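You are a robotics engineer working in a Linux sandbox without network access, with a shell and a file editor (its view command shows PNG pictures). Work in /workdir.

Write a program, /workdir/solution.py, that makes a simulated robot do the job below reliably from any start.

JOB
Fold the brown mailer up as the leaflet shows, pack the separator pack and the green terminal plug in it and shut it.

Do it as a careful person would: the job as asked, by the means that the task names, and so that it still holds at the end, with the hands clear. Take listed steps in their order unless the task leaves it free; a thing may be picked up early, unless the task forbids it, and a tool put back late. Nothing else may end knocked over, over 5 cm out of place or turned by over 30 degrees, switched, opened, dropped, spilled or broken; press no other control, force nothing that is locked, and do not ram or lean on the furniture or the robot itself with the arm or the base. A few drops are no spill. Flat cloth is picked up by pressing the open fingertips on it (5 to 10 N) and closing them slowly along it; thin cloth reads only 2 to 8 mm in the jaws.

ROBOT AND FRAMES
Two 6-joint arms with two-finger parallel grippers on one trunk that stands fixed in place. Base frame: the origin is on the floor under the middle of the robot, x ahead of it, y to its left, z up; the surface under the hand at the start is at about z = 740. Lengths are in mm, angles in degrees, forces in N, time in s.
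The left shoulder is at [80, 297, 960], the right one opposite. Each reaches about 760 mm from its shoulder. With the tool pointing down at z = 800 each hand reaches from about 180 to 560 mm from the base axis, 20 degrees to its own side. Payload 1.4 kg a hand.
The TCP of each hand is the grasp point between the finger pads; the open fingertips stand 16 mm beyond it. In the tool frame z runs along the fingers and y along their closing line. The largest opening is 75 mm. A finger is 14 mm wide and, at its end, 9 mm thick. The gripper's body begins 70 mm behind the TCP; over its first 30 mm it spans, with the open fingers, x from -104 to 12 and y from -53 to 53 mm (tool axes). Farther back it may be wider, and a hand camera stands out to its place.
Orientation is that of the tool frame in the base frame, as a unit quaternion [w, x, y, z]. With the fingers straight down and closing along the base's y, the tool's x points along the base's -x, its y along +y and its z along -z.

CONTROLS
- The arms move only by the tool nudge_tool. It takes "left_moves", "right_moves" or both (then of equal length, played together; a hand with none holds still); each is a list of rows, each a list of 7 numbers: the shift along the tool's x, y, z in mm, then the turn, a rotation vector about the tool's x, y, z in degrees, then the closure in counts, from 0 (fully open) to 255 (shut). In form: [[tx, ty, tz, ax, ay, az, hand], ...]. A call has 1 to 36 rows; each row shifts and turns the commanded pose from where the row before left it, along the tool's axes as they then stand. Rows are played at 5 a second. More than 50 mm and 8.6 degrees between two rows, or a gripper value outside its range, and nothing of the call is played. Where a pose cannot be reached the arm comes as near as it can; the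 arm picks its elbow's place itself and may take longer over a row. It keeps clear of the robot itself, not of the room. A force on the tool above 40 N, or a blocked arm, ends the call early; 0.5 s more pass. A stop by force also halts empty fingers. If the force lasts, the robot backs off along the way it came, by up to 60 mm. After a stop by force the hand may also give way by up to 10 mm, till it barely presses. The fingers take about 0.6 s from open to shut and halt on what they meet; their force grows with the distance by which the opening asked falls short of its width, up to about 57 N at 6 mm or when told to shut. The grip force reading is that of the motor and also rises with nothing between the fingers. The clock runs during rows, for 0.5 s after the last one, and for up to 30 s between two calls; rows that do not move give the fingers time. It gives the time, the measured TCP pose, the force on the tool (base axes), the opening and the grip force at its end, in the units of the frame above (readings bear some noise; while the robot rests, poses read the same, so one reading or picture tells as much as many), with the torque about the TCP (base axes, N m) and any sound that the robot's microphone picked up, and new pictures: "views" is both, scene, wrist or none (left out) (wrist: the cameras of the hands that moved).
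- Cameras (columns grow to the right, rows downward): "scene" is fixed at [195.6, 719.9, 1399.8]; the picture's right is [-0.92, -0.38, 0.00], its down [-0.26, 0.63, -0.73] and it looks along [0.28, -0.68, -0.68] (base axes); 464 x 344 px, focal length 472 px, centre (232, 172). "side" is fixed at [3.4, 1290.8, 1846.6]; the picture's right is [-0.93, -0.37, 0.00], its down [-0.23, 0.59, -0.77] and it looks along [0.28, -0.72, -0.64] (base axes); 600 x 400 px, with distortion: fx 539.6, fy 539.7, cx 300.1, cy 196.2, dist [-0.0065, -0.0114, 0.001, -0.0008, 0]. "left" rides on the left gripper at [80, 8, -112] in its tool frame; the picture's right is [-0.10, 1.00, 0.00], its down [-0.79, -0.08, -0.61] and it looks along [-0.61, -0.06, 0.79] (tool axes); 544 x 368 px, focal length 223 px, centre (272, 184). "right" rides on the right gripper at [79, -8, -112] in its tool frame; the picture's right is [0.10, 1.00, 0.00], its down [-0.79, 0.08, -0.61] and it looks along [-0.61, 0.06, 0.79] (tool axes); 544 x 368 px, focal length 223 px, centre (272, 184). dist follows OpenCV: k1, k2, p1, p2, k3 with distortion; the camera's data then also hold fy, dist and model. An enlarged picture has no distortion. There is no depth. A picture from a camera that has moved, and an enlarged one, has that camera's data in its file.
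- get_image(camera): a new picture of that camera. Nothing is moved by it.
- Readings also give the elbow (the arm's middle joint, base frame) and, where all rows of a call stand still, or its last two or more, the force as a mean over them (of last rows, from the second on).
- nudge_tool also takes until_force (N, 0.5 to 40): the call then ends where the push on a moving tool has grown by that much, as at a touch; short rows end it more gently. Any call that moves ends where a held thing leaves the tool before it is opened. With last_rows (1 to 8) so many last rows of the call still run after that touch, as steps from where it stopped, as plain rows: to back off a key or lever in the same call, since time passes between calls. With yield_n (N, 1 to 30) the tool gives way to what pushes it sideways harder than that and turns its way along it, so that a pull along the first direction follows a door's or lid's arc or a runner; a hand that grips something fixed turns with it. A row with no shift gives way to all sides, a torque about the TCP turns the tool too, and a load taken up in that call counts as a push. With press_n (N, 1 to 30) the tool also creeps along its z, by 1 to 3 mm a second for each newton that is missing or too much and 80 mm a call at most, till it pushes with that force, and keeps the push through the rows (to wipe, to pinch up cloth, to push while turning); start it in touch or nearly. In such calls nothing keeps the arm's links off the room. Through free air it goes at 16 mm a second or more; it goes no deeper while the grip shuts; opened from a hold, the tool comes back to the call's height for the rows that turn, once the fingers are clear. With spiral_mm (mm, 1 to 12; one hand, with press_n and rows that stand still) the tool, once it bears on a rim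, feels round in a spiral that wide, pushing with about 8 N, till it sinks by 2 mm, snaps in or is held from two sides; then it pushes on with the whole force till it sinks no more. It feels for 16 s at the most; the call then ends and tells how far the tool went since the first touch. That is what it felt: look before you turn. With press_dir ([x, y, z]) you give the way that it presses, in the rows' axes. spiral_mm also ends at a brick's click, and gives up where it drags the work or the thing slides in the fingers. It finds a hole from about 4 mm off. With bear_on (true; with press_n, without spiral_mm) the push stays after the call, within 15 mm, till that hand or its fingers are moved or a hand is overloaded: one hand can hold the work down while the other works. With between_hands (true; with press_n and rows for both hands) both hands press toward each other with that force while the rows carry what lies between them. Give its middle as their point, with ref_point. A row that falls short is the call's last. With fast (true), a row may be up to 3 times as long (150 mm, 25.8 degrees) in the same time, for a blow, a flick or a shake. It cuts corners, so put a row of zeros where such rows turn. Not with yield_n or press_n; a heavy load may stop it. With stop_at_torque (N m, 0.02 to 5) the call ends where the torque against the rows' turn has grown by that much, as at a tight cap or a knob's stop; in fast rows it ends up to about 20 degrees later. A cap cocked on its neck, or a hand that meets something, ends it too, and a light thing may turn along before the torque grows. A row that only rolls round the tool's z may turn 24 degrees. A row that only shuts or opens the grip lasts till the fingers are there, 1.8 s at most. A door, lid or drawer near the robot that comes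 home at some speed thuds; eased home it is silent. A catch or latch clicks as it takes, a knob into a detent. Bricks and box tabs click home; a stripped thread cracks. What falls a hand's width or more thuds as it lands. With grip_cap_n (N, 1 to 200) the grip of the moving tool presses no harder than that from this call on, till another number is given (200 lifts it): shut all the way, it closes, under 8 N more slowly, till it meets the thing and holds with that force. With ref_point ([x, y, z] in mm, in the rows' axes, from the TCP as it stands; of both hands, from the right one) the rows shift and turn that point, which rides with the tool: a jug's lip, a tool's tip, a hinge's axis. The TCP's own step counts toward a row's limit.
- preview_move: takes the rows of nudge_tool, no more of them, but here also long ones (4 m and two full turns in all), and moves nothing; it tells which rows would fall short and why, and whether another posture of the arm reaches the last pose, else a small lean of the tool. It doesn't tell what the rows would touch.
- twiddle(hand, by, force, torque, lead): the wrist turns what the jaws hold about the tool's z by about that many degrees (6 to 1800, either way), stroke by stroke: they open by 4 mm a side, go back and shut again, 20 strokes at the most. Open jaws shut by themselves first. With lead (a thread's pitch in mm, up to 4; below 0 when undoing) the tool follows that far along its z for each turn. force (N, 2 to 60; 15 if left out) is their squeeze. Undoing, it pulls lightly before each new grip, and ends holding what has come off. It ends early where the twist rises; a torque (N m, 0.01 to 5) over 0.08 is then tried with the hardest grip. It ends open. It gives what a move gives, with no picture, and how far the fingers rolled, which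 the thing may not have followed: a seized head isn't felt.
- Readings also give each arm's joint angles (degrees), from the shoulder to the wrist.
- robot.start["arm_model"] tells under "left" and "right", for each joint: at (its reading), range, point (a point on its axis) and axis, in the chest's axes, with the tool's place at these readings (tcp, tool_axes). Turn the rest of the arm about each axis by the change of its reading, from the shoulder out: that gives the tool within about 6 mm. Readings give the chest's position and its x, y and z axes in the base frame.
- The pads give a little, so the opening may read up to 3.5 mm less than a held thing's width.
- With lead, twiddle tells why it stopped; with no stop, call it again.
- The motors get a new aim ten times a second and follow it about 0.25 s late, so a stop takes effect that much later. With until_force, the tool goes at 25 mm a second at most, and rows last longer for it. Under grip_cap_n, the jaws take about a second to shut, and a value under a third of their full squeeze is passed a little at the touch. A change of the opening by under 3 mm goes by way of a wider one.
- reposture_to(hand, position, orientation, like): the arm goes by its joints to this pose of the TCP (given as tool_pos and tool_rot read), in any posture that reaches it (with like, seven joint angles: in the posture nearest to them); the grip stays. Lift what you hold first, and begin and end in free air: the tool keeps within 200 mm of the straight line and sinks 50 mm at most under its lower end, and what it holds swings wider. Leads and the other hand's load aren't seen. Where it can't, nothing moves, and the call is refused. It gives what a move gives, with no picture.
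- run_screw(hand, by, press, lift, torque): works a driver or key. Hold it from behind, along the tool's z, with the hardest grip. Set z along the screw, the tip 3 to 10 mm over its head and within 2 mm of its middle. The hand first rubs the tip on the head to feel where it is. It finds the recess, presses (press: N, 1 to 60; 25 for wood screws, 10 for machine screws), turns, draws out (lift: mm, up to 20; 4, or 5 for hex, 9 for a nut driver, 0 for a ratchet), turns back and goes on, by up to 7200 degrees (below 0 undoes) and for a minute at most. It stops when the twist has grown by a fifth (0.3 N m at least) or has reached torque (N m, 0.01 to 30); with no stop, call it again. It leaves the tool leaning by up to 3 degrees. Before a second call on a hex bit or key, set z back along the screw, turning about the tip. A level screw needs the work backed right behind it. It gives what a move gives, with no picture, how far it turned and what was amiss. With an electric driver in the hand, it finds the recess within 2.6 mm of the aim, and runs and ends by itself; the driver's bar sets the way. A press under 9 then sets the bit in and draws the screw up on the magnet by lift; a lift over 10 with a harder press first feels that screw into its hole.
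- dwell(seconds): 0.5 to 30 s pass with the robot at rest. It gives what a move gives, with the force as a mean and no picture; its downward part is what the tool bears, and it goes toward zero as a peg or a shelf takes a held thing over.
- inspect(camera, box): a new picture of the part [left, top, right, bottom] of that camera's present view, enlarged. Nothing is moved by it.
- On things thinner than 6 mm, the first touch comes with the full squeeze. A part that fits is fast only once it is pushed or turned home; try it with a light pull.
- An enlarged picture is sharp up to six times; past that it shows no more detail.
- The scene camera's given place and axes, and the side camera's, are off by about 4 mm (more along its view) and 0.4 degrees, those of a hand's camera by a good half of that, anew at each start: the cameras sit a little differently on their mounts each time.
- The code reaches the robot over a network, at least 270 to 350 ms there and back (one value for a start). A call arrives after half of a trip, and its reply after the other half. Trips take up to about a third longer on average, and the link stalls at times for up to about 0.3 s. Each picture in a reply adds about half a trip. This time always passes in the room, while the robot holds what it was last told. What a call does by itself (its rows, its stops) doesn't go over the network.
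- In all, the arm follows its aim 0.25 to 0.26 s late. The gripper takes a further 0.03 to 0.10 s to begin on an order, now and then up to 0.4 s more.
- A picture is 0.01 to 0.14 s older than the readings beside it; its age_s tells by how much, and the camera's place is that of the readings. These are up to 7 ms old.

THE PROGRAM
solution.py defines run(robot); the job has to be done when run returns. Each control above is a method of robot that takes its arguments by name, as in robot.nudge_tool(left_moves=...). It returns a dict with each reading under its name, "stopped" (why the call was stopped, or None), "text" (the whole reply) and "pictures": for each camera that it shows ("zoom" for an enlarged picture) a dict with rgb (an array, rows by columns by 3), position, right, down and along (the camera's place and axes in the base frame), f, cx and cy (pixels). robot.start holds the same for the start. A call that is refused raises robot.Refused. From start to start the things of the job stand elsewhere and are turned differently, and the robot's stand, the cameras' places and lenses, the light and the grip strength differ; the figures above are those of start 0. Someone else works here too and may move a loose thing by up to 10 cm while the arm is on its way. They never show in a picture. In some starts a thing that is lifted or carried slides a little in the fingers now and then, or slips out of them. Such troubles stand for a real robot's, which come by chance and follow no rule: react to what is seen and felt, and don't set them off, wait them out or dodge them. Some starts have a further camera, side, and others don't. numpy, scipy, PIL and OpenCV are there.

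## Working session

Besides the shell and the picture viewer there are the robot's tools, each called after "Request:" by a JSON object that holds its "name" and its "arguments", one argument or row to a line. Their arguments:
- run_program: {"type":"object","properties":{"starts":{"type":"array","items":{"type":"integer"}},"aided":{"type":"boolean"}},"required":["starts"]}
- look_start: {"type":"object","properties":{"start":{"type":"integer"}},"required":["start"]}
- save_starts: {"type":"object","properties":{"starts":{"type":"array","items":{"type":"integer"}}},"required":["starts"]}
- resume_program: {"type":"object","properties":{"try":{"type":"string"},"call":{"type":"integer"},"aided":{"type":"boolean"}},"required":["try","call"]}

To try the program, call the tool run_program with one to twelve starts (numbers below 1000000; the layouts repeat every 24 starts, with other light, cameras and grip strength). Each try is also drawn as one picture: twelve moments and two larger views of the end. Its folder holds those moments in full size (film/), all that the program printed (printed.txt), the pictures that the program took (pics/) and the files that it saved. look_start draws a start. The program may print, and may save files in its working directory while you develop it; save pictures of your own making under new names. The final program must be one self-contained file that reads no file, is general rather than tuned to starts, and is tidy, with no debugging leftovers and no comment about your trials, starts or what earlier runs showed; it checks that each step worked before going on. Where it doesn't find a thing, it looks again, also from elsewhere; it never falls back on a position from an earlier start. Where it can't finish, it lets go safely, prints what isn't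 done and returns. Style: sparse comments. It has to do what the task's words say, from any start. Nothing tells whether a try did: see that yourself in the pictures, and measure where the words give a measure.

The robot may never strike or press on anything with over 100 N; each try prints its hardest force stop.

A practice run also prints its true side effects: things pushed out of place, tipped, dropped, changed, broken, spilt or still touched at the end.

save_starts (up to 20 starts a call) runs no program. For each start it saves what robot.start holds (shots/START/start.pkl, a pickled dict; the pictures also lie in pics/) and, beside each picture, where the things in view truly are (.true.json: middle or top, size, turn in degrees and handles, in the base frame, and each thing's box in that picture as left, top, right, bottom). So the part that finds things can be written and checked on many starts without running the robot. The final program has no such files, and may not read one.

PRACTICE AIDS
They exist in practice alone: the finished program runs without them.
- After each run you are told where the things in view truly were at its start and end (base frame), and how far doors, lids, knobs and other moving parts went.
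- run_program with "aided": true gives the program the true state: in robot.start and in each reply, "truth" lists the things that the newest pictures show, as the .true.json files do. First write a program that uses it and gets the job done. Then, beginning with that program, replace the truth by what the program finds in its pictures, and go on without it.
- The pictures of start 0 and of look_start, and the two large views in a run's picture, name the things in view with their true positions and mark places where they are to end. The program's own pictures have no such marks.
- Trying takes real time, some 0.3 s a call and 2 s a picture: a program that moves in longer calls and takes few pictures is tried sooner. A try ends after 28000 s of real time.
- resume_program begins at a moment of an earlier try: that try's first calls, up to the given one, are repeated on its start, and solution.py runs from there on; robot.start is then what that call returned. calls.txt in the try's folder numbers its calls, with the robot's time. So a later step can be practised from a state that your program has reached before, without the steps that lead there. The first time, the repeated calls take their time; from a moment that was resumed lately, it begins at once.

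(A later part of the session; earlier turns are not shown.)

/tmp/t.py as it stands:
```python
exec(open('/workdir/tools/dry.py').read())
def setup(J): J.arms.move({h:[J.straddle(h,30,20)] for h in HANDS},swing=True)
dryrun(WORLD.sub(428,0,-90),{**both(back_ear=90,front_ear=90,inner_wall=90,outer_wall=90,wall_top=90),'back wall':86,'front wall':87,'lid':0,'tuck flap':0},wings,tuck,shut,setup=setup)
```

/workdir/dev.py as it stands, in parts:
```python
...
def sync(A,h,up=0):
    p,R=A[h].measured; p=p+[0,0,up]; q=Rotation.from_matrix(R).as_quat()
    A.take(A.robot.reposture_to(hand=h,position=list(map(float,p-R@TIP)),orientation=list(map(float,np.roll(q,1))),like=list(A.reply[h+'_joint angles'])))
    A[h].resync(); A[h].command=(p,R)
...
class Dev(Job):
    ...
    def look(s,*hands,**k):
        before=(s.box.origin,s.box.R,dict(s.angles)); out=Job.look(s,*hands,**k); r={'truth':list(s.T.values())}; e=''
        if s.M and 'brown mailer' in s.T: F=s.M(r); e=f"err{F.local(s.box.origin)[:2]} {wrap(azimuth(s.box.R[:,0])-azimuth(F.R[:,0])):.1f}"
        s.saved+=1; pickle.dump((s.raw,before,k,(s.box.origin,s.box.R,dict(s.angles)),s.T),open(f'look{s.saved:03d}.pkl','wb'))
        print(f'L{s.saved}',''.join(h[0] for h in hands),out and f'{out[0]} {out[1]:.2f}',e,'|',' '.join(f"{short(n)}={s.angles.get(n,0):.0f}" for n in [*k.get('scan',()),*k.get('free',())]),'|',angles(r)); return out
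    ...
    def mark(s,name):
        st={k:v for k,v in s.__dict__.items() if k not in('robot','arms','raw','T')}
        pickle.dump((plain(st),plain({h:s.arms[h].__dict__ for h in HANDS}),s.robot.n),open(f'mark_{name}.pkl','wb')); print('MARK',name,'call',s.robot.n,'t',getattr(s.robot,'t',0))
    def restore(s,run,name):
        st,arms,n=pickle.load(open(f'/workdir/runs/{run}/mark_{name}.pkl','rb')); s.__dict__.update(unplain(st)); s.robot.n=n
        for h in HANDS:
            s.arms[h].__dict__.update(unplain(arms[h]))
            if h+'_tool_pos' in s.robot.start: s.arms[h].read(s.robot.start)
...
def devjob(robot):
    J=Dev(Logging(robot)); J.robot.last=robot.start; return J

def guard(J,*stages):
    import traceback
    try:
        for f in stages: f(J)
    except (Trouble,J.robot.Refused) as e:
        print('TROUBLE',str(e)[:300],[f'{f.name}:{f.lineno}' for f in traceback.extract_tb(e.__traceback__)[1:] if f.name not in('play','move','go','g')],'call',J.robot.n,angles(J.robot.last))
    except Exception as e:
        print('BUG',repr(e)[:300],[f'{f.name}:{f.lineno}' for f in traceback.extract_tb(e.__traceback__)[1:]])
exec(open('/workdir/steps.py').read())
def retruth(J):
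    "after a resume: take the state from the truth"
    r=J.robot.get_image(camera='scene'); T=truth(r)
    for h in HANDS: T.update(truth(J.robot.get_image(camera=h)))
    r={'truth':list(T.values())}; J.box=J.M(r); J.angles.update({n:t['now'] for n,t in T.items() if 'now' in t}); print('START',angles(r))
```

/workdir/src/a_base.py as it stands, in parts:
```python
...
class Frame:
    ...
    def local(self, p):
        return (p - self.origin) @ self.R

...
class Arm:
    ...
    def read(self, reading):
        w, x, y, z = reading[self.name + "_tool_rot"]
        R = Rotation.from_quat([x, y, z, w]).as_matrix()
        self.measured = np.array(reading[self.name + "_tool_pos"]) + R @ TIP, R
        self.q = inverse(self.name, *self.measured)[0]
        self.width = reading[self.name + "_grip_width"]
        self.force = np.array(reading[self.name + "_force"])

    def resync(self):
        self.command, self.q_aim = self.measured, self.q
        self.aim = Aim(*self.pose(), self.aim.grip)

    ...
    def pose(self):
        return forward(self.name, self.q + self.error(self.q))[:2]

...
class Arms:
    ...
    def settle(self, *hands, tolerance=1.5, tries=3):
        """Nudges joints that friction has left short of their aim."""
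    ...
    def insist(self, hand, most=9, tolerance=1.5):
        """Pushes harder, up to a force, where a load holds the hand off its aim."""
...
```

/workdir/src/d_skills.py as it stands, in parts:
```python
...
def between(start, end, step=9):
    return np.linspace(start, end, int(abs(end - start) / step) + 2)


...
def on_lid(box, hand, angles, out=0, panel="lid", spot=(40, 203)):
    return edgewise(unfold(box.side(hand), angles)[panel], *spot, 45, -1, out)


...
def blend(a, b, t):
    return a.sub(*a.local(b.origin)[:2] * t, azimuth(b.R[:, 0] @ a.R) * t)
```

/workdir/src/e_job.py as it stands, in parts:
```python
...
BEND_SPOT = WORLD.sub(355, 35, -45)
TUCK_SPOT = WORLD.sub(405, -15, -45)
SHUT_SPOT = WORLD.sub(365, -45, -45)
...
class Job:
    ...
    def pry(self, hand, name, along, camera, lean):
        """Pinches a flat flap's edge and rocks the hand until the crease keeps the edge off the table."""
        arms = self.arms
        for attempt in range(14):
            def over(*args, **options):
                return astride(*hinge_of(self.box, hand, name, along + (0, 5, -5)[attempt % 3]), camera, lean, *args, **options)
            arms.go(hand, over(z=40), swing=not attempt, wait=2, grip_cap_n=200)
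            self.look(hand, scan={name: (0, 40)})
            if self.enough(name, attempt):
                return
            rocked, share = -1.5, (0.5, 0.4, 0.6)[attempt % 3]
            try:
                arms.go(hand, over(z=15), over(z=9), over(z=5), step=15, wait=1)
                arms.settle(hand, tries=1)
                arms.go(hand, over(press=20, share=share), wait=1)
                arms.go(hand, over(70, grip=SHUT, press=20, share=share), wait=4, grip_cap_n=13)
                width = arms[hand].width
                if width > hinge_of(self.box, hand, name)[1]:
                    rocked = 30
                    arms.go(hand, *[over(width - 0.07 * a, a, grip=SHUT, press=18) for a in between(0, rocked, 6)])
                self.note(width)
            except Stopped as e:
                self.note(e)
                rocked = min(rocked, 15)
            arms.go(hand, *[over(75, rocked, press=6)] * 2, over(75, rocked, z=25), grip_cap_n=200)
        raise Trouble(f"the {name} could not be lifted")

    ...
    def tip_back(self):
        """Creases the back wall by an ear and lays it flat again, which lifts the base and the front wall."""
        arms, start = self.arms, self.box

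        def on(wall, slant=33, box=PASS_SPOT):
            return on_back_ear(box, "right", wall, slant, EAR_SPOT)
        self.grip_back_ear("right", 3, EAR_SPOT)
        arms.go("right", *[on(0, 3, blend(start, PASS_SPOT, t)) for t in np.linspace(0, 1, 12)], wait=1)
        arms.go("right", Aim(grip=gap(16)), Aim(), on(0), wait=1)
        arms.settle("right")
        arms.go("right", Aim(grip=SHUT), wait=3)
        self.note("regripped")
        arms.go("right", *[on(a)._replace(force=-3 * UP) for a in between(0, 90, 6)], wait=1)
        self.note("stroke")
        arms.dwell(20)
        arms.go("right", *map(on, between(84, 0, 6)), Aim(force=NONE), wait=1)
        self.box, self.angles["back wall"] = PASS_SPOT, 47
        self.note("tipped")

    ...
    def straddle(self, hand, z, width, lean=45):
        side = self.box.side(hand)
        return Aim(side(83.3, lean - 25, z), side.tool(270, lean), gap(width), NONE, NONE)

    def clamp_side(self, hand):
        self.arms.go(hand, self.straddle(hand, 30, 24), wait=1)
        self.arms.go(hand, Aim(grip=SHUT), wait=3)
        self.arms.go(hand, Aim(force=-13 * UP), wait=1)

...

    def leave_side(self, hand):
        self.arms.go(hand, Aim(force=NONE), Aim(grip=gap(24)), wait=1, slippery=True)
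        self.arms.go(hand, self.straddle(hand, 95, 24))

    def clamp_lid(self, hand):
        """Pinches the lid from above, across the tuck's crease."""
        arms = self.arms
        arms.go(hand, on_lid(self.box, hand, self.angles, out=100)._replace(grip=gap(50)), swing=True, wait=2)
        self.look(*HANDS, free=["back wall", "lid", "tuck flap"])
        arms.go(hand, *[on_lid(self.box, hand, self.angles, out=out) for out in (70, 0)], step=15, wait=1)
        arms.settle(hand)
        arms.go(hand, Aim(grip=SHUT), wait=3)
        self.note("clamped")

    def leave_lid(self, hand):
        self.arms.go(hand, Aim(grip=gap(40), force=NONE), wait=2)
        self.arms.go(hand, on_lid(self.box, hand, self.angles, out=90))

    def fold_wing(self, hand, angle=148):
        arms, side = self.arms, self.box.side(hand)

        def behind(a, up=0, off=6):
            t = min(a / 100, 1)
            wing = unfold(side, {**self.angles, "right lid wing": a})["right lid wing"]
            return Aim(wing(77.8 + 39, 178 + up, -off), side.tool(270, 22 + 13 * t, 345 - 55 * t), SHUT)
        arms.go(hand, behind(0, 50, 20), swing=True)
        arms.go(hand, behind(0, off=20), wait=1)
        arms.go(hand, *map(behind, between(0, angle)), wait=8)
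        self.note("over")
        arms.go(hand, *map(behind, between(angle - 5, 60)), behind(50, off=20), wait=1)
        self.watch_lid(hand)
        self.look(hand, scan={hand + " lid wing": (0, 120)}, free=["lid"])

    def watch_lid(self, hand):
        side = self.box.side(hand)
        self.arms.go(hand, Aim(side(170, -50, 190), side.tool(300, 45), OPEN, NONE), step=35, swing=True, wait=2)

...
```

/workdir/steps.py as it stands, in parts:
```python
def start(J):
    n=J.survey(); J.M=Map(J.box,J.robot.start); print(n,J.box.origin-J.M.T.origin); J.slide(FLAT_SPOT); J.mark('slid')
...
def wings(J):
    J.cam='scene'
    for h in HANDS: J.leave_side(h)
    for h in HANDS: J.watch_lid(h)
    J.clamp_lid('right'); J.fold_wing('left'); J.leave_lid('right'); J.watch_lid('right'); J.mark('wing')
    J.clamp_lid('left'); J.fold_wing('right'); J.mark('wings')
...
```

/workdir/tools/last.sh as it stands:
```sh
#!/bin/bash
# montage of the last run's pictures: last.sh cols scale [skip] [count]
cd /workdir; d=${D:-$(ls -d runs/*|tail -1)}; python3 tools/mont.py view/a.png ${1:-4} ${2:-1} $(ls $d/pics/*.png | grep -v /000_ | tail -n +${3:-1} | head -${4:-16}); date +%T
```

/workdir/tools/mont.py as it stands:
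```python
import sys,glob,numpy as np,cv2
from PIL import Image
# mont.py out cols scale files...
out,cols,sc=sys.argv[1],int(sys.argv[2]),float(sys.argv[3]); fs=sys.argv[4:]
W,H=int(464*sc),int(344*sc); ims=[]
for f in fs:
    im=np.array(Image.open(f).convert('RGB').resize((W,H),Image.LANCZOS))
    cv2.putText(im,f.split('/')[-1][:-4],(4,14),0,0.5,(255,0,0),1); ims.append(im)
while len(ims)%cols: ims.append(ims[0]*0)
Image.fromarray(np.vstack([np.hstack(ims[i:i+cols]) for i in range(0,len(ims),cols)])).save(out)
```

Request:
{"name": "resume_program", "arguments": {
  "try": "053_start22",
  "call": 473,
  "aided": true
}}

```text
start 22: the program ran to its end; ended at 805 s after 115 calls; force stops 0; side effects: none; picture: runs/066_start22/film.png
truly, at the start (base frame, mm): brown mailer middle [365.0, -53.0, 741.0], turned -98.0 degrees; separator pack middle [488.0, 231.0, 749.0], turned 111.0 degrees; brown mailer inside top [369.0, -54.0, 742.0], turned -98.0 degrees; green terminal plug middle [605.0, -225.0, 749.0], turned -74.0 degrees; brown mailer left front ear middle [298.0, 64.0, 741.0], turned to -0.0 degrees (shut 90.0, open 0.0); brown mailer left wall top middle [385.0, 94.0, 741.0], turned to 0.0 degrees (shut 90.0, open 0.0); brown mailer left outer wall middle [381.0, 62.0, 741.0], turned to -0.0 degrees (shut 90.0, open 0.0); brown mailer left inner wall middle [389.0, 125.0, 741.0], turned to 0.0 degrees (shut 90.0, open 0.0); brown mailer front wall middle [283.0, -42.0, 741.0], turned to 0.0 degrees (shut 90.0, open 0.0); brown mailer left back ear middle [461.0, 42.0, 741.0], turned to 0.0 degrees (shut 90.0, open 0.0); brown mailer back wall middle [448.0, -64.0, 741.0], turned to -0.0 degrees (shut 90.0, open 0.0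); brown mailer left lid wing middle [544.0, 23.0, 741.0], turned to 0.0 degrees (shut 90.0, open 0.0); brown mailer right front ear middle [269.0, -148.0, 741.0], turned to -0.0 degrees (shut 90.0, open 0.0); brown mailer right outer wall middle [349.0, -168.0, 741.0], turned to -0.0 degrees (shut 90.0, open 0.0); brown mailer lid middle [529.0, -76.0, 741.0], turned to -0.0 degrees (shut 90.0, open 0.0); brown mailer right inner wall middle [340.0, -231.0, 741.0], turned to 0.0 degrees (shut 90.0, open 0.0)
truly, at the end (base frame, mm): brown mailer middle [434.0, 4.0, 741.0], turned -88.0 degrees; separator pack middle [496.0, 235.0, 749.0], turned 119.0 degrees; brown mailer inside top [438.0, 4.0, 742.0], turned -88.0 degrees; green terminal plug middle [605.0, -226.0, 749.0], turned -73.0 degrees; brown mailer right lid wing middle [498.0, -94.0, 854.0], turned to 0.6 degrees (shut 90.0, open 0.0); brown mailer tuck flap middle [501.0, 6.0, 932.0], turned to -0.0 degrees (shut 90.0, open 0.0); brown mailer lid middle [495.0, 6.0, 853.0], turned to -0.5 degrees (shut 90.0, open 0.0); brown mailer right wall top middle [436.0, -80.0, 801.0], turned to 87.9 degrees (shut 90.0, open 0.0); brown mailer back wall middle [489.0, 5.0, 771.0], turned to 86.0 degrees (shut 90.0, open 0.0); brown mailer right back ear middle [468.0, -79.0, 771.0], turned to 89.4 degrees (shut 90.0, open 0.0); brown mailer left lid wing middle [471.0, 87.0, 856.0], turned to 77.3 degrees (shut 90.0, open 0.0); brown mailer right inner wall middle [436.0, -77.0, 772.0], turned to 91.8 degrees (shut 90.0, open 0.0); brown mailer right outer wall middle [436.0, -82.0, 771.0], turned to 89.5 degrees (shut 90.0, open 0.0); brown mailer left wall top middle [431.0, 88.0, 801.0], turned to 88.9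 degrees (shut 90.0, open 0.0); brown mailer front wall middle [378.0, 2.0, 771.0], turned to 86.7 degrees (shut 90.0, open 0.0); brown mailer left back ear middle [463.0, 88.0, 771.0], turned to 89.4 degrees (shut 90.0, open 0.0)
truly, parts that move: brown mailer left front ear turns from 90 (shut) to 0 (open) degrees: -0 at the start, -1.1 to 170.5 on the way, 89.4 at the end; brown mailer left wall top turns from 90 (shut) to 0 (open) degrees: 0 at the start, 0 to 90.5 on the way, 88.9 at the end; brown mailer left outer wall turns from 90 (shut) to 0 (open) degrees: -0 at the start, -0 to 90.4 on the way, 89.5 at the end; brown mailer left inner wall turns from 90 (shut) to 0 (open) degrees: 0 at the start, 0 to 128.9 on the way, 90.4 at the end; brown mailer front wall turns from 90 (shut) to 0 (open) degrees: 0 at the start, 0 to 87.5 on the way, 86.7 at the end; brown mailer left back ear turns from 90 (shut) to 0 (open) degrees: 0 at the start, 0 to 91.3 on the way, 89.4 at the end; brown mailer back wall turns from 90 (shut) to 0 (open) degrees: -0 at the start, -0 to 92.1 on the way, 86 at the end; brown mailer left lid wing turns from 90 (shut) to 0 (open) degrees: 0 at the start, -0.3 to 137.5 on the way, 77.3 at the end
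call 476 t 656.7
   up ([435, 11, 741], -89, 0) bw=86 liw=21 riw=45 rwt=10 w 0.9 54.1 el[-2.5 -3.3  1.5] F[-1.8 -2.   7.5] er[0.2 0.5 0.5] F[ 2.3 -3.3  1.7]
   over ([435, 11, 741], -89, 0) bw=86 fw=87 liw=21 riw=132 rwt=9 w 0.9 39.8 el[-2.8 -3.4  1.3] F[-1.2 -4.1  8.6] er[-2.1 -1.8 -2.3] F[ 2.6 -2.8  2.6]
   narrow ([436, 15, 741], -89, 0) bw=86 liw=22 riw=129 rwt=46 w 0.9 13.4 el[-4.6 -1.9  1.2] F[-2.3 -3.8  9.8] er[-7.2  1.4  3.6] F[-0.7 -1.2  2.9]
   squeezed ([438, 19, 741], -90, 0) bw=86 liw=22 low=2 riw=127 rwt=53 w 0.9 6.7 el[-6.7  0.7  1. ] F[-3.1 -1.4  8.4] er[-11.    1.9   9.6] F[ 5.  -4.5 10.5]
   SOUND 496 heard: click, click
   pressed ([438, 19, 741], -90, 0) bw=87 liw=22 low=2 w 0.9 13.5 el[-6.6  0.9  1. ] F[-2.4 -2.5  8.9] er[-10.4  -3.9  -4.5] F[-0.6  0.4 17.6]
MARK locked call 507 t 695.7
L32 l 340 0.82 err[ 1.7 -0.8] -0.8 | bw=86 l=-1 lbe=86 fw=88 | ([438, 13, 741], -88, 0) bw=87 fw=87 liw=22
   over ([438, 12, 741], -88, 0) bw=86 fw=87 lbe=85 lfe=170 w 0.3 5.7 el[-0.7  0.6 -0.9] F[ 1.1  3.8 -0.2] er[-2.9 -5.4 -6.2] F[-1.2  0.  11.2]
L33 l 390 0.87 err[ 1.  -1.7] -0.8 | lfe=96 fw=89 | ([438, 12, 741], -88, 0) bw=86 fw=87 lfe=96 liw=22
MARK lfear call 524 t 719.0
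   up ([438, 12, 741], -89, 0) bw=86 lfe=96 liw=41 lwt=9 w 54.0 5.7 el[-0.1 -2.1 -2. ] F[-2.8 -3.2  2.2] er[-2.6 -5.6 -6.1] F[-1.   0.9 11.5]
   over ([438, 12, 741], -89, 0) bw=86 liw=129 lwt=10 w 40.4 5.7 el[ 1.9 -2.6 -2.4] F[-2.2 -2.3  3.8] er[-2.2 -5.6 -6. ] F[-1.   0.1 10.4]
   narrow ([439, 9, 741], -89, 0) bw=86 fw=87 liw=128 w 12.9 5.7 el[4.5 1.3 3.6] F[ 0.1 -0.8  4.6] er[-0.2 -5.3 -6.7] F[-0.7 -0.3 10.4]
   squeezed ([439, 9, 741], -89, 0) bw=86 fw=87 liw=125 w 9.9 5.7 el[ 4.5  2.4 10.2] F[-2.3 -5.2  9.2] er[ 0.1 -5.  -6.7] F[-1.   0.1 11.2]
   SOUND 545 heard: click, click
   pressed ([439, 8, 741], -88, 0) bw=86 w 13.8 5.7 el[ 5.  -4.4 -7. ] F[ 0.7  0.6 17.3] er[ 0.8 -4.6 -6.6] F[-0.2  0.7 11.4]
MARK box call 550 t 754.0
L34 lr 502 0.85 err[-0.6  1.1] -0.2 | bw=88 l=-4 tf=-2 | ([439, 8, 741], -88, 0) 
   clamped ([432, 7, 744], -88, 3) bw=86 fw=87 w 75.0 1.1 er[-1.2 -1.7 -7.5] F[-1.9  4.9 -0.2]
   over ([431, 3, 747], -89, 6) bw=86 llw=138 l=2 w 0.0 1.1 el[-7.5 -1.4 -2.1] F[-5.8 -6.3  0.5] er[ 2.8  0.2 -7.8] F[ 0.5  5.6 -0.8]
L35 l 274 0.67 err[1.  2.2] -0.5 | llw=78 l=-7 | ([433, 4, 745], -88, 3) bw=86 fw=87 llw=77
TROUBLE the right hand cannot reach [ 506. -106.  952.] ['wings:28', 'leave_lid:298', 'commands:222'] call 588 ([434, 4, 741], -88, 0) bw=86 fw=87 llw=77
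```

```bash
cd /workdir
python3 - <<'E'
s=open('src/e_job.py').read()
s=s.replace('''on_lid(self.box, hand, self.angles, out=100)._replace(grip=gap(50))''','''on_lid(self.box, hand, self.angles, spot=(108, 236))._replace(grip=gap(50))''')
s=s.replace('''*[on_lid(self.box, hand, self.angles, out=out) for out in (70, 0)], step=15, wait=1)
        arms.settle(hand)
        arms.go(hand, Aim(grip=SHUT), wait=3)''','''*[on_lid(self.box, hand, self.angles, spot=spot) for spot in ((100, 236), (60, 226), (40, 203))], step=15, wait=1)
        arms.settle(hand)
        arms.go(hand, Aim(grip=SHUT), wait=3)
        arms.go(hand, Aim(force=-5 * UP), wait=1)''')
s=s.replace('''self.arms.go(hand, on_lid(self.box, hand, self.angles, out=90))''','''self.arms.go(hand, *[on_lid(self.box, hand, self.angles, spot=spot) for spot in ((60, 228), (108, 238))])''')
s=s.replace('''between(0, angle)), wait=8)
''','''between(0, angle)), wait=1)
        arms.insist(hand, 5)
''')
open('src/e_job.py','w').write(s)
E
sed -i 's/WORLD.sub(428,0,-90)/WORLD.sub(432,0,-90)/; s/.lid.:0,/"lid":-4,/' /tmp/t.py; python3 /tmp/t.py
cat > solution.py <<'E'
exec(open('/workdir/dev.py').read())
def run(robot):
    J=devjob(robot); J.restore('066_start22','box')
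    guard(J,wings,tuck,shut)
E
```

```text
DRY ['wings:28', 'fold_wing:308']  {'lmargin': 4}
DRY ['wings:29', 'fold_wing:308']  {'rmargin': 4}
DRY ['wings:28', 'clamp_lid:293']  {'r:f1--tf': 0}
MARK wing 62
DRY ['wings:29', 'clamp_lid:293']  {'l:f1--tf': 0}
MARK wings 97
MARK tuck 132
MARK shut 215
```

Request:
{"name": "resume_program", "arguments": {
  "try": "066_start22",
  "call": 550,
  "aided": true
}}

```text
start 22: the program ran to its end; ended at 785 s after 26 calls; force stops 0; side effects: spares box flap is still touched; picture: runs/067_start22/film.png
truly, at the start (base frame, mm): brown mailer middle [365.0, -53.0, 741.0], turned -98.0 degrees; separator pack middle [488.0, 231.0, 749.0], turned 111.0 degrees; brown mailer inside top [369.0, -54.0, 742.0], turned -98.0 degrees; green terminal plug middle [605.0, -225.0, 749.0], turned -74.0 degrees; brown mailer left front ear middle [298.0, 64.0, 741.0], turned to -0.0 degrees (shut 90.0, open 0.0); brown mailer left wall top middle [385.0, 94.0, 741.0], turned to 0.0 degrees (shut 90.0, open 0.0); brown mailer left outer wall middle [381.0, 62.0, 741.0], turned to -0.0 degrees (shut 90.0, open 0.0); brown mailer left inner wall middle [389.0, 125.0, 741.0], turned to 0.0 degrees (shut 90.0, open 0.0); brown mailer front wall middle [283.0, -42.0, 741.0], turned to 0.0 degrees (shut 90.0, open 0.0); brown mailer left back ear middle [461.0, 42.0, 741.0], turned to 0.0 degrees (shut 90.0, open 0.0); brown mailer back wall middle [448.0, -64.0, 741.0], turned to -0.0 degrees (shut 90.0, open 0.0); brown mailer left lid wing middle [544.0, 23.0, 741.0], turned to 0.0 degrees (shut 90.0, open 0.0); brown mailer right front ear middle [269.0, -148.0, 741.0], turned to -0.0 degrees (shut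 90.0, open 0.0); brown mailer right outer wall middle [349.0, -168.0, 741.0], turned to -0.0 degrees (shut 90.0, open 0.0); brown mailer lid middle [529.0, -76.0, 741.0], turned to -0.0 degrees (shut 90.0, open 0.0); brown mailer right inner wall middle [340.0, -231.0, 741.0], turned to 0.0 degrees (shut 90.0, open 0.0)
truly, at the end (base frame, mm): brown mailer middle [469.0, 24.0, 744.0], turned -87.0 degrees; separator pack middle [496.0, 235.0, 749.0], turned 119.0 degrees; brown mailer inside top [473.0, 24.0, 745.0], turned -87.0 degrees; green terminal plug middle [605.0, -226.0, 749.0], turned -73.0 degrees; brown mailer tuck flap middle [546.0, 29.0, 931.0], turned to 0.5 degrees (shut 90.0, open 0.0); brown mailer lid middle [536.0, 28.0, 853.0], turned to -0.4 degrees (shut 90.0, open 0.0); brown mailer right lid wing middle [542.0, -72.0, 854.0], turned to 0.6 degrees (shut 90.0, open 0.0); brown mailer right wall top middle [477.0, -59.0, 804.0], turned to 87.8 degrees (shut 90.0, open 0.0); brown mailer left wall top middle [467.0, 108.0, 804.0], turned to 87.2 degrees (shut 90.0, open 0.0); brown mailer left lid wing middle [531.0, 128.0, 854.0], turned to -0.6 degrees (shut 90.0, open 0.0); brown mailer left front ear middle [434.0, 106.0, 775.0], turned to 89.5 degrees (shut 90.0, open 0.0); brown mailer right back ear middle [507.0, -57.0, 772.0], turned to 89.4 degrees (shut 90.0, open 0.0); brown mailer back wall middle [526.0, 28.0, 771.0], turned to 86.2 degrees (shut 90.0, open 0.0); brown mailer left outer wall middle [466.0, 110.0, 774.0], turned to 89.5 degrees (shut 90.0, open 0.0); brown mailer left inner wall middle [466.0, 105.0, 774.0], turned to 92.1 degrees (shut 90.0, open 0.0); brown mailer right inner wall middle [475.0, -57.0,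 774.0], turned to 92.4 degrees (shut 90.0, open 0.0)
truly, parts that move: brown mailer left front ear turns from 90 (shut) to 0 (open) degrees: -0 at the start, -1.1 to 172 on the way, 89.5 at the end; brown mailer left wall top turns from 90 (shut) to 0 (open) degrees: 0 at the start, 0 to 87.4 on the way, 87.2 at the end; brown mailer left outer wall turns from 90 (shut) to 0 (open) degrees: -0 at the start, -0 to 90.5 on the way, 89.5 at the end; brown mailer left inner wall turns from 90 (shut) to 0 (open) degrees: 0 at the start, 0 to 129.6 on the way, 92.1 at the end; brown mailer front wall turns from 90 (shut) to 0 (open) degrees: 0 at the start, 0 to 87.5 on the way, 87.3 at the end; brown mailer left back ear turns from 90 (shut) to 0 (open) degrees: 0 at the start, 0 to 91.3 on the way, 89.4 at the end; brown mailer back wall turns from 90 (shut) to 0 (open) degrees: -0 at the start, -0 to 92.1 on the way, 86.2 at the end; brown mailer left lid wing turns from 90 (shut) to 0 (open) degrees: 0 at the start, -0.6 to 0 on the way, -0.6 at the end
L34 lr 587 0.87 err[0.  0.5] 0.6 | bw=87 l=-1 tf=2 | ([469, 24, 741], -87, 0) 
   clamped ([469, 24, 744], -87, 3) bw=86 w 74.8 0.1 er[-4.  14.3 71.9] F[ 1.1 -2.7  2.2]
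TROUBLE the left hand cannot reach [539. 137. 922.] ['wings:28', 'fold_wing:308', 'commands:222'] call 576 ([469, 24, 744], -87, 3) bw=86
```

```bash
cd /workdir; python3 - <<'E'
s=open('src/e_job.py').read()
s=s.replace('''    def leave_side(self''','''    def carry(self, hand, goal):
        """Slides the mailer to a spot with the hand that holds it."""
        start, (p, R) = self.box, self.arms[hand].pose()
        aim = self.arms[hand].aim
        spot = np.r_[start.local(p)[:2], aim.p[2] - TABLE]
        frames = [blend(start, goal, t) for t in np.linspace(0, 1, 8)[1:]]
        self.arms.go(hand, *[Aim(f(*spot), f.R @ start.R.T @ aim.R, force=-2 * UP) for f in frames], wait=1)
        self.arms.settle(hand)
        self.box = goal

    def leave_side(self''')
s=s.replace('''        arms, start = self.arms, self.box
        arms.go("left", *[on_lid(blend(start, TUCK_SPOT, t), "left", self.angles) for t in np.linspace(0, 1, 8)], wait=1)
        self.box = TUCK_SPOT
        arms.go("left", Aim(grip=gap(24)), wait=2)''','''        arms = self.arms
        self.carry("left", TUCK_SPOT)
        arms.go("left", Aim(grip=gap(24)), wait=2)''')
s=s.replace("TUCK_SPOT = ","PACK_SPOT = WORLD.sub(395, 0, -90)\nTUCK_SPOT = ")
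open('src/e_job.py','w').write(s)
s=open('steps.py').read()
s=s.replace('''    for h in HANDS: J.leave_side(h)
    for h in HANDS: J.watch_lid(h)
''','''    J.leave_side('left'); J.watch_lid('left'); J.look('left',free=['back wall','lid']); J.carry('right',PACK_SPOT); J.leave_side('right'); J.watch_lid('right')
''')
open('steps.py','w').write(s)
E
python3 /tmp/t.py
cat > solution.py <<'E'
exec(open('/workdir/dev.py').read())
def prelude(J):
    A=J.arms
    for h in HANDS: A[h].resync()
    for h in HANDS: A.go(h,Aim(grip=gap(24)),wait=2,slippery=True); A.go(h,Aim(A[h].aim.p+80*UP))
    for h in HANDS: sync(A,h)
    retruth(J); J.watch_lid('left'); J.look('left'); A.go('right',J.straddle('right',90,24)); J.clamp_side('right')
    J.leave_side=lambda h,f=J.leave_side: h=='right' and f(h)
def run(robot):
    J=devjob(robot); J.restore('066_start22','box')
    guard(J,prelude,wings,tuck,shut)
E
sed -i "s/if k not in('robot','arms','raw','T')}/if k not in('robot','arms','raw','T') and (not callable(v) or isinstance(v,(Frame,Map)))}/" dev.py
```

```text
DRY ['wings:26', 'carry:289']  {'r:f1+-fw': 2}
DRY ['carry:290', 'settle:330']  {'r:f1+-fw': 0}
DRY ['wings:27', 'clamp_lid:304']  {'r:f1--tf': 0}
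DRY ['wings:27', 'clamp_lid:305']  {'r:f1+-tf': 0}
MARK wing 67
DRY ['wings:28', 'clamp_lid:304']  {'l:f1--tf': 0}
DRY ['wings:28', 'clamp_lid:305']  {'l:f1+-tf': 0}
MARK wings 100
MARK tuck 140
MARK shut 223
```

Request:
{"name": "resume_program", "arguments": {
  "try": "066_start22",
  "call": 550,
  "aided": true
}}

```text
start 22: the program ran to its end; ended at 1028 s after 191 calls; force stops 0; side effects: spares box is still touched; spares box front is still touched; picture: runs/068_start22/film.png
truly, at the start (base frame, mm): brown mailer middle [365.0, -53.0, 741.0], turned -98.0 degrees; separator pack middle [488.0, 231.0, 749.0], turned 111.0 degrees; brown mailer inside top [369.0, -54.0, 742.0], turned -98.0 degrees; green terminal plug middle [605.0, -225.0, 749.0], turned -74.0 degrees; brown mailer left front ear middle [298.0, 64.0, 741.0], turned to -0.0 degrees (shut 90.0, open 0.0); brown mailer left wall top middle [385.0, 94.0, 741.0], turned to 0.0 degrees (shut 90.0, open 0.0); brown mailer left outer wall middle [381.0, 62.0, 741.0], turned to -0.0 degrees (shut 90.0, open 0.0); brown mailer left inner wall middle [389.0, 125.0, 741.0], turned to 0.0 degrees (shut 90.0, open 0.0); brown mailer front wall middle [283.0, -42.0, 741.0], turned to 0.0 degrees (shut 90.0, open 0.0); brown mailer left back ear middle [461.0, 42.0, 741.0], turned to 0.0 degrees (shut 90.0, open 0.0); brown mailer back wall middle [448.0, -64.0, 741.0], turned to -0.0 degrees (shut 90.0, open 0.0); brown mailer left lid wing middle [544.0, 23.0, 741.0], turned to 0.0 degrees (shut 90.0, open 0.0); brown mailer right front ear middle [269.0, -148.0, 741.0], turned to -0.0 degrees (shut 90.0, open 0.0); brown mailer right outer wall middle [349.0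, -168.0, 741.0], turned to -0.0 degrees (shut 90.0, open 0.0); brown mailer lid middle [529.0, -76.0, 741.0], turned to -0.0 degrees (shut 90.0, open 0.0); brown mailer right inner wall middle [340.0, -231.0, 741.0], turned to 0.0 degrees (shut 90.0, open 0.0)
truly, at the end (base frame, mm): brown mailer middle [199.0, -272.0, 852.0], turned -65.0 degrees; separator pack middle [496.0, 235.0, 749.0], turned 119.0 degrees; brown mailer inside top [200.0, -272.0, 848.0], turned -65.0 degrees; green terminal plug middle [605.0, -226.0, 749.0], turned -73.0 degrees; brown mailer left lid wing middle [269.0, -157.0, 807.0], turned to 79.9 degrees (shut 90.0, open 0.0); brown mailer tuck flap middle [364.0, -199.0, 830.0], turned to 48.3 degrees (shut 90.0, open 0.0); brown mailer lid middle [306.0, -233.0, 801.0], turned to 12.0 degrees (shut 90.0, open 0.0); brown mailer left inner wall middle [193.0, -187.0, 837.0], turned to 92.4 degrees (shut 90.0, open 0.0); brown mailer left outer wall middle [190.0, -183.0, 836.0], turned to 89.5 degrees (shut 90.0, open 0.0); brown mailer front wall middle [220.0, -251.0, 907.0], turned to 87.1 degrees (shut 90.0, open 0.0); brown mailer right lid wing middle [337.0, -302.0, 839.0], turned to 80.6 degrees (shut 90.0, open 0.0); brown mailer back wall middle [232.0, -268.0, 797.0], turned to 83.5 degrees (shut 90.0, open 0.0); brown mailer right outer wall middle [262.0, -336.0, 870.0], turned to 89.5 degrees (shut 90.0, open 0.0); leaflet middle [749.0, 127.0, 873.0], turned -77.0 degrees
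truly, parts that move: brown mailer left front ear turns from 90 (shut) to 0 (open) degrees: -0 at the start, -0 to 89.5 on the way, 89.5 at the end; brown mailer left wall top turns from 90 (shut) to 0 (open) degrees: 0 at the start, 0 to 88.2 on the way, 86.9 at the end; brown mailer left outer wall turns from 90 (shut) to 0 (open) degrees: -0 at the start, -0 to 89.6 on the way, 89.5 at the end; brown mailer left inner wall turns from 90 (shut) to 0 (open) degrees: 0 at the start, 0 to 92.4 on the way, 92.4 at the end; brown mailer front wall turns from 90 (shut) to 0 (open) degrees: 0 at the start, 0 to 87.3 on the way, 87.1 at the end; brown mailer left back ear turns from 90 (shut) to 0 (open) degrees: 0 at the start, 0 to 89.4 on the way, 89.4 at the end; brown mailer back wall turns from 90 (shut) to 0 (open) degrees: -0 at the start, -0 to 86.2 on the way, 83.5 at the end; brown mailer left lid wing turns from 90 (shut) to 0 (open) degrees: 0 at the start, -8.2 to 140.3 on the way, 79.9 at the end
4 | ([416, -10, 741], -45, 0) bw=86 fw=87 llw=80 rlw=81 rwt=86
   turned ([415, -12, 747], -46, 6) bw=86 fw=87 llw=80 l=7 rlw=81 rwt=86 tf=92 w 0.9 74.8 el[ 0.6  1.2 -2.2] F[-0.4  1.2  7.2]
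   free ([379, -40, 741], -45, 0) bw=86 fw=87 llw=80 rwt=86 tf=46 w 74.9 74.8
MARK tuck call 674 t 912.1
L41 l 208 0.78 err[0.2 2.8] 0.4 | tf=20 bw=85 l=3 fw=87 | ([379, -40, 741], -45, 0) bw=86 fw=87 llw=80 rwt=86 tf=46
   down ([283, -137, 741], -44, 0) bw=86 llw=80 l=2 rlw=81 rwt=86 tf=48 w 74.9 0.0 er[ 0.1 -2.4 -1.6] F[-0.6 -2.6  1.9]
L42 l 0 0.00 err[ 10.5 144. ] 2.9 | bw=85 l=53 tf=28 | ([283, -137, 741], -44, 0) bw=86 fw=87 llw=80 l=2 rlw=81 rwt=86 tf=48
   palm ([283, -137, 741], -44, 0) bw=86 fw=87 llw=80 l=2 rlw=81 rwt=86 tf=48 w 37.8 0.0 el[-18.5  13.  -31.5] F[-2.9 -0.5  2. ] er[ 0.5 -2.7 -2. ] F[-0.5 -1.7  0.6]
   49 70 ([279, -142, 741], -45, 0) bw=86 fw=87 llw=80 l=2 rlw=81 rwt=86 tf=48 w 37.8 0.0 el[-18.7  13.  -33.1] F[-2.1  0.5  0.7] er[-0.7 -0.3 -2.9] F[-0.9  1.5  1. ]
   50 88 ([267, -157, 743], -42, 2) bw=86 fw=87 llw=80 rlw=81 rwt=86 tf=56 w 37.8 0.0 el[-19.2  13.2 -34.9] F[-2.2  0.5  1. ] er[-0.5  0.2  1.4] F[-0.8  0.3  1.3]
   51 101 ([267, -158, 747], -42, 7) bw=86 llw=80 rlw=81 rwt=86 tf=73 w 37.8 0.0 el[-19.9  13.  -36.2] F[2.3 1.3 0.3] er[ 0.6 16.8 15.7] F[-3.8  0.1 10.9]
   53 109 ([271, -155, 764], -42, 26) bw=85 fw=87 llw=82 l=30 rlw=84 rwt=86 tf=73 w 37.8 0.0 el[-23.9  11.2 -41.2] F[ 3.8  1.5 -0.6] er[ 1.7 23.4 23.7] F[-2.4  3.  12.9]
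   60 109 ([271, -157, 767], -41, 29) bw=84 llw=82 l=31 rlw=84 rwt=86 tf=84 w 37.8 0.0 el[-30.4   8.  -47.3] F[ 6.1  2.2 -1.6] er[ 1.5 38.5 43.5] F[-2.3  1.5 12.8]
   66 108 ([222, -254, 802], -45, 91) bw=84 fw=87 llw=80 l=12 rlw=81 rwt=86 tf=48 w 37.8 0.0 el[-33.3   7.  -46.1] F[ 4.4  1.1 -2.3] er[1.5 1.8 2.6] F[-0.1 -0.5 -2.6]
   let go ([201, -273, 850], -64, 88) bw=84 fw=87 llw=80 l=12 rlw=81 rwt=86 tf=48 w 37.8 0.0 el[-33.4   6.9 -46. ] F[ 5.   1.3 -2.1] er[ 4.  12.6  9.5] F[-0.2  0.5 -1.7]
   home ([200, -273, 850], -64, 88) bw=84 fw=87 llw=80 l=12 rlw=81 rwt=86 tf=48 w 37.8 0.0 el[-50.   -3.6 -50. ] F[ 4.3  0.6 -0.7] er[5.  4.8 5. ] F[-0.4  1.4 -3.5]
   released ([199, -273, 852], -65, 88) bw=84 fw=87 llw=80 l=12 rlw=81 rwt=86 tf=48 w 37.8 0.0 el[ 0.7 -1.6 -1.7] F[ 3.5 -1.2 -1.5] er[5.3 4.5 5.5] F[-0.2  0.4 -2.4]
   later ([199, -272, 852], -65, 88) bw=84 fw=87 llw=80 l=12 rlw=81 rwt=86 tf=48 w 37.8 0.0 el[ 1.1 -0.3  0.8] F[ 2.4 -0.4 -1.8] er[5.8 5.  6.2] F[ 0.8  0.8 -2.4]
MARK shut call 741 t 1027.9
```

```bash
cd /workdir; head -22 runs/068_start22/printed.txt | cut -c1-200; ls runs/068_start22/pics/*.png | xargs -n1 basename | tr '\n' ' '; bash tools/last.sh 4 0.6 12 16
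```

```text
START ([440, 5, 741], -89, 0) bw=86 fw=87
L34 l 321 0.83 err[-0.1 -1.4] 0.3 |  | ([440, 5, 741], -89, 0) bw=86 fw=87
L35 l 300 0.82 err[ 2.7 -1.9] 0.0 | bw=86 l=-0 | ([439, 8, 741], -88, 0) bw=86 fw=87
L36 lr 630 0.86 err[0.3 0.8] -0.6 | bw=86 l=-1 tf=-0 | ([403, 7, 741], -89, 0) 
   clamped ([403, 8, 741], -90, 0) bw=86 fw=87 w 74.9 1.3 er[ 1.5 -0.1 -0.4] F[ 0.8 -1.8  4.4]
   over ([402, 5, 746], -90, 5) bw=86 fw=87 llw=140 l=4 w 0.2 1.3 el[ 0.5 -2.6 -0.5] F[-3.3 -2.9  0.3] er[ 3.9  2.8 -0.9] F[0.7 1.5 4.2]
L37 l 242 0.58 err[1.7 3.7] -0.4 | llw=82 l=-2 | ([402, 5, 745], -90, 5) bw=86 fw=87 llw=80 l=4
MARK wing call 621 t 838.2
L38 lr 657 0.86 err[ 0.7 -1.1] -0.4 | bw=86 l=-1 tf=-0 | ([401, 5, 741], -90, 0) bw=86 llw=80
   clamped ([401, 5, 741], -90, 0) bw=86 fw=87 llw=80 w 1.2 75.2 el[-1.1 -0.1 -1.8] F[-1.  -3.5  3.2]
   over ([399, 6, 745], -89, 5) bw=86 fw=87 llw=80 l=4 rlw=140 rwt=86 w 1.2 0.0 el[-3.1  2.2 -2.1] F[-1.7 -0.4  3.2] er[ 1.9 -1.4 -0.1] F[ 4.7 -4.4  1.7]
L39 r 343 0.70 err[0.6 4.8] -0.9 | rlw=80 l=-1 | ([400, 7, 744], -89, 3) bw=86 fw=87 llw=80 l=2 rlw=81 rwt=86
MARK wings call 648 t 873.8
L40 r 426 0.90 err[0.4 0.7] -0.3 | bw=86 l=-1 tf=-4 | ([416, -10, 741], -45, 0) bw=86 fw=87 llw=80 rlw=81 rwt=86
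   turned ([415, -12, 747], -46, 6) bw=86 fw=87 llw=80 l=7 rlw=81 rwt=86 tf=92 w 0.9 74.8 el[ 0.6  1.2 -2.2] F[-0.4  1.2  7.2]
   free ([379, -40, 741], -45, 0) bw=86 fw=87 llw=80 rwt=86 tf=46 w 74.9 74.8
MARK tuck call 674 t 912.1
L41 l 208 0.78 err[0.2 2.8] 0.4 | tf=20 bw=85 l=3 fw=87 | ([379, -40, 741], -45, 0) bw=86 fw=87 llw=80 rwt=86 tf=46
   down ([283, -137, 741], -44, 0) bw=86 llw=80 l=2 rlw=81 rwt=86 tf=48 w 74.9 0.0 er[ 0.1 -2.4 -1.6] F[-0.6 -2.6  1.9]
L42 l 0 0.00 err[ 10.5 144. ] 2.9 | bw=85 l=53 tf=28 | ([283, -137, 741], -44, 0) bw=86 fw=87 llw=80 l=2 rlw=81 rwt=86 tf=48
   palm ([283, -137, 741], -44, 0) bw=86 fw=87 llw=80 l=2 rlw=81 rwt=86 tf=48 w 37.8 0.0 el[-18.5  13.  -31.5] F[-2.9 -0.5  2. ] er[ 0.5 -2.7 -2. ] F[-0.5 -1.7  0.6]
   49 70 ([279, -142, 741], -45, 0) bw=86 fw=87 llw=80 l=2 rlw=81 rwt=86 tf=48 w 37.8 0.0 el[-18.7  13.  -33.1] F[-2.1  0.5  0.7] er[-0.7 -0.3 -2.9] F[-0.9  1.5  1. ]
621_scene.png 622_left.png 623_right.png 626_left.png 637_left.png 649_left.png 650_right.png 661_scene.png 671_scene.png 676_left.png 685_left.png 686_right.png 694_scene.png 704_scene.png 709_right.png 716_right.png 726_scene.png 735_scene.png 736_left.png 749_scene.png 752_left.png 755_scene.png 761_scene.png 766_scene.png 772_scene.png 778_scene.png 784_scene.png 790_scene.png 793_scene.png 796_scene.png 800_scene.png 802_scene.png 14:39:30
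```

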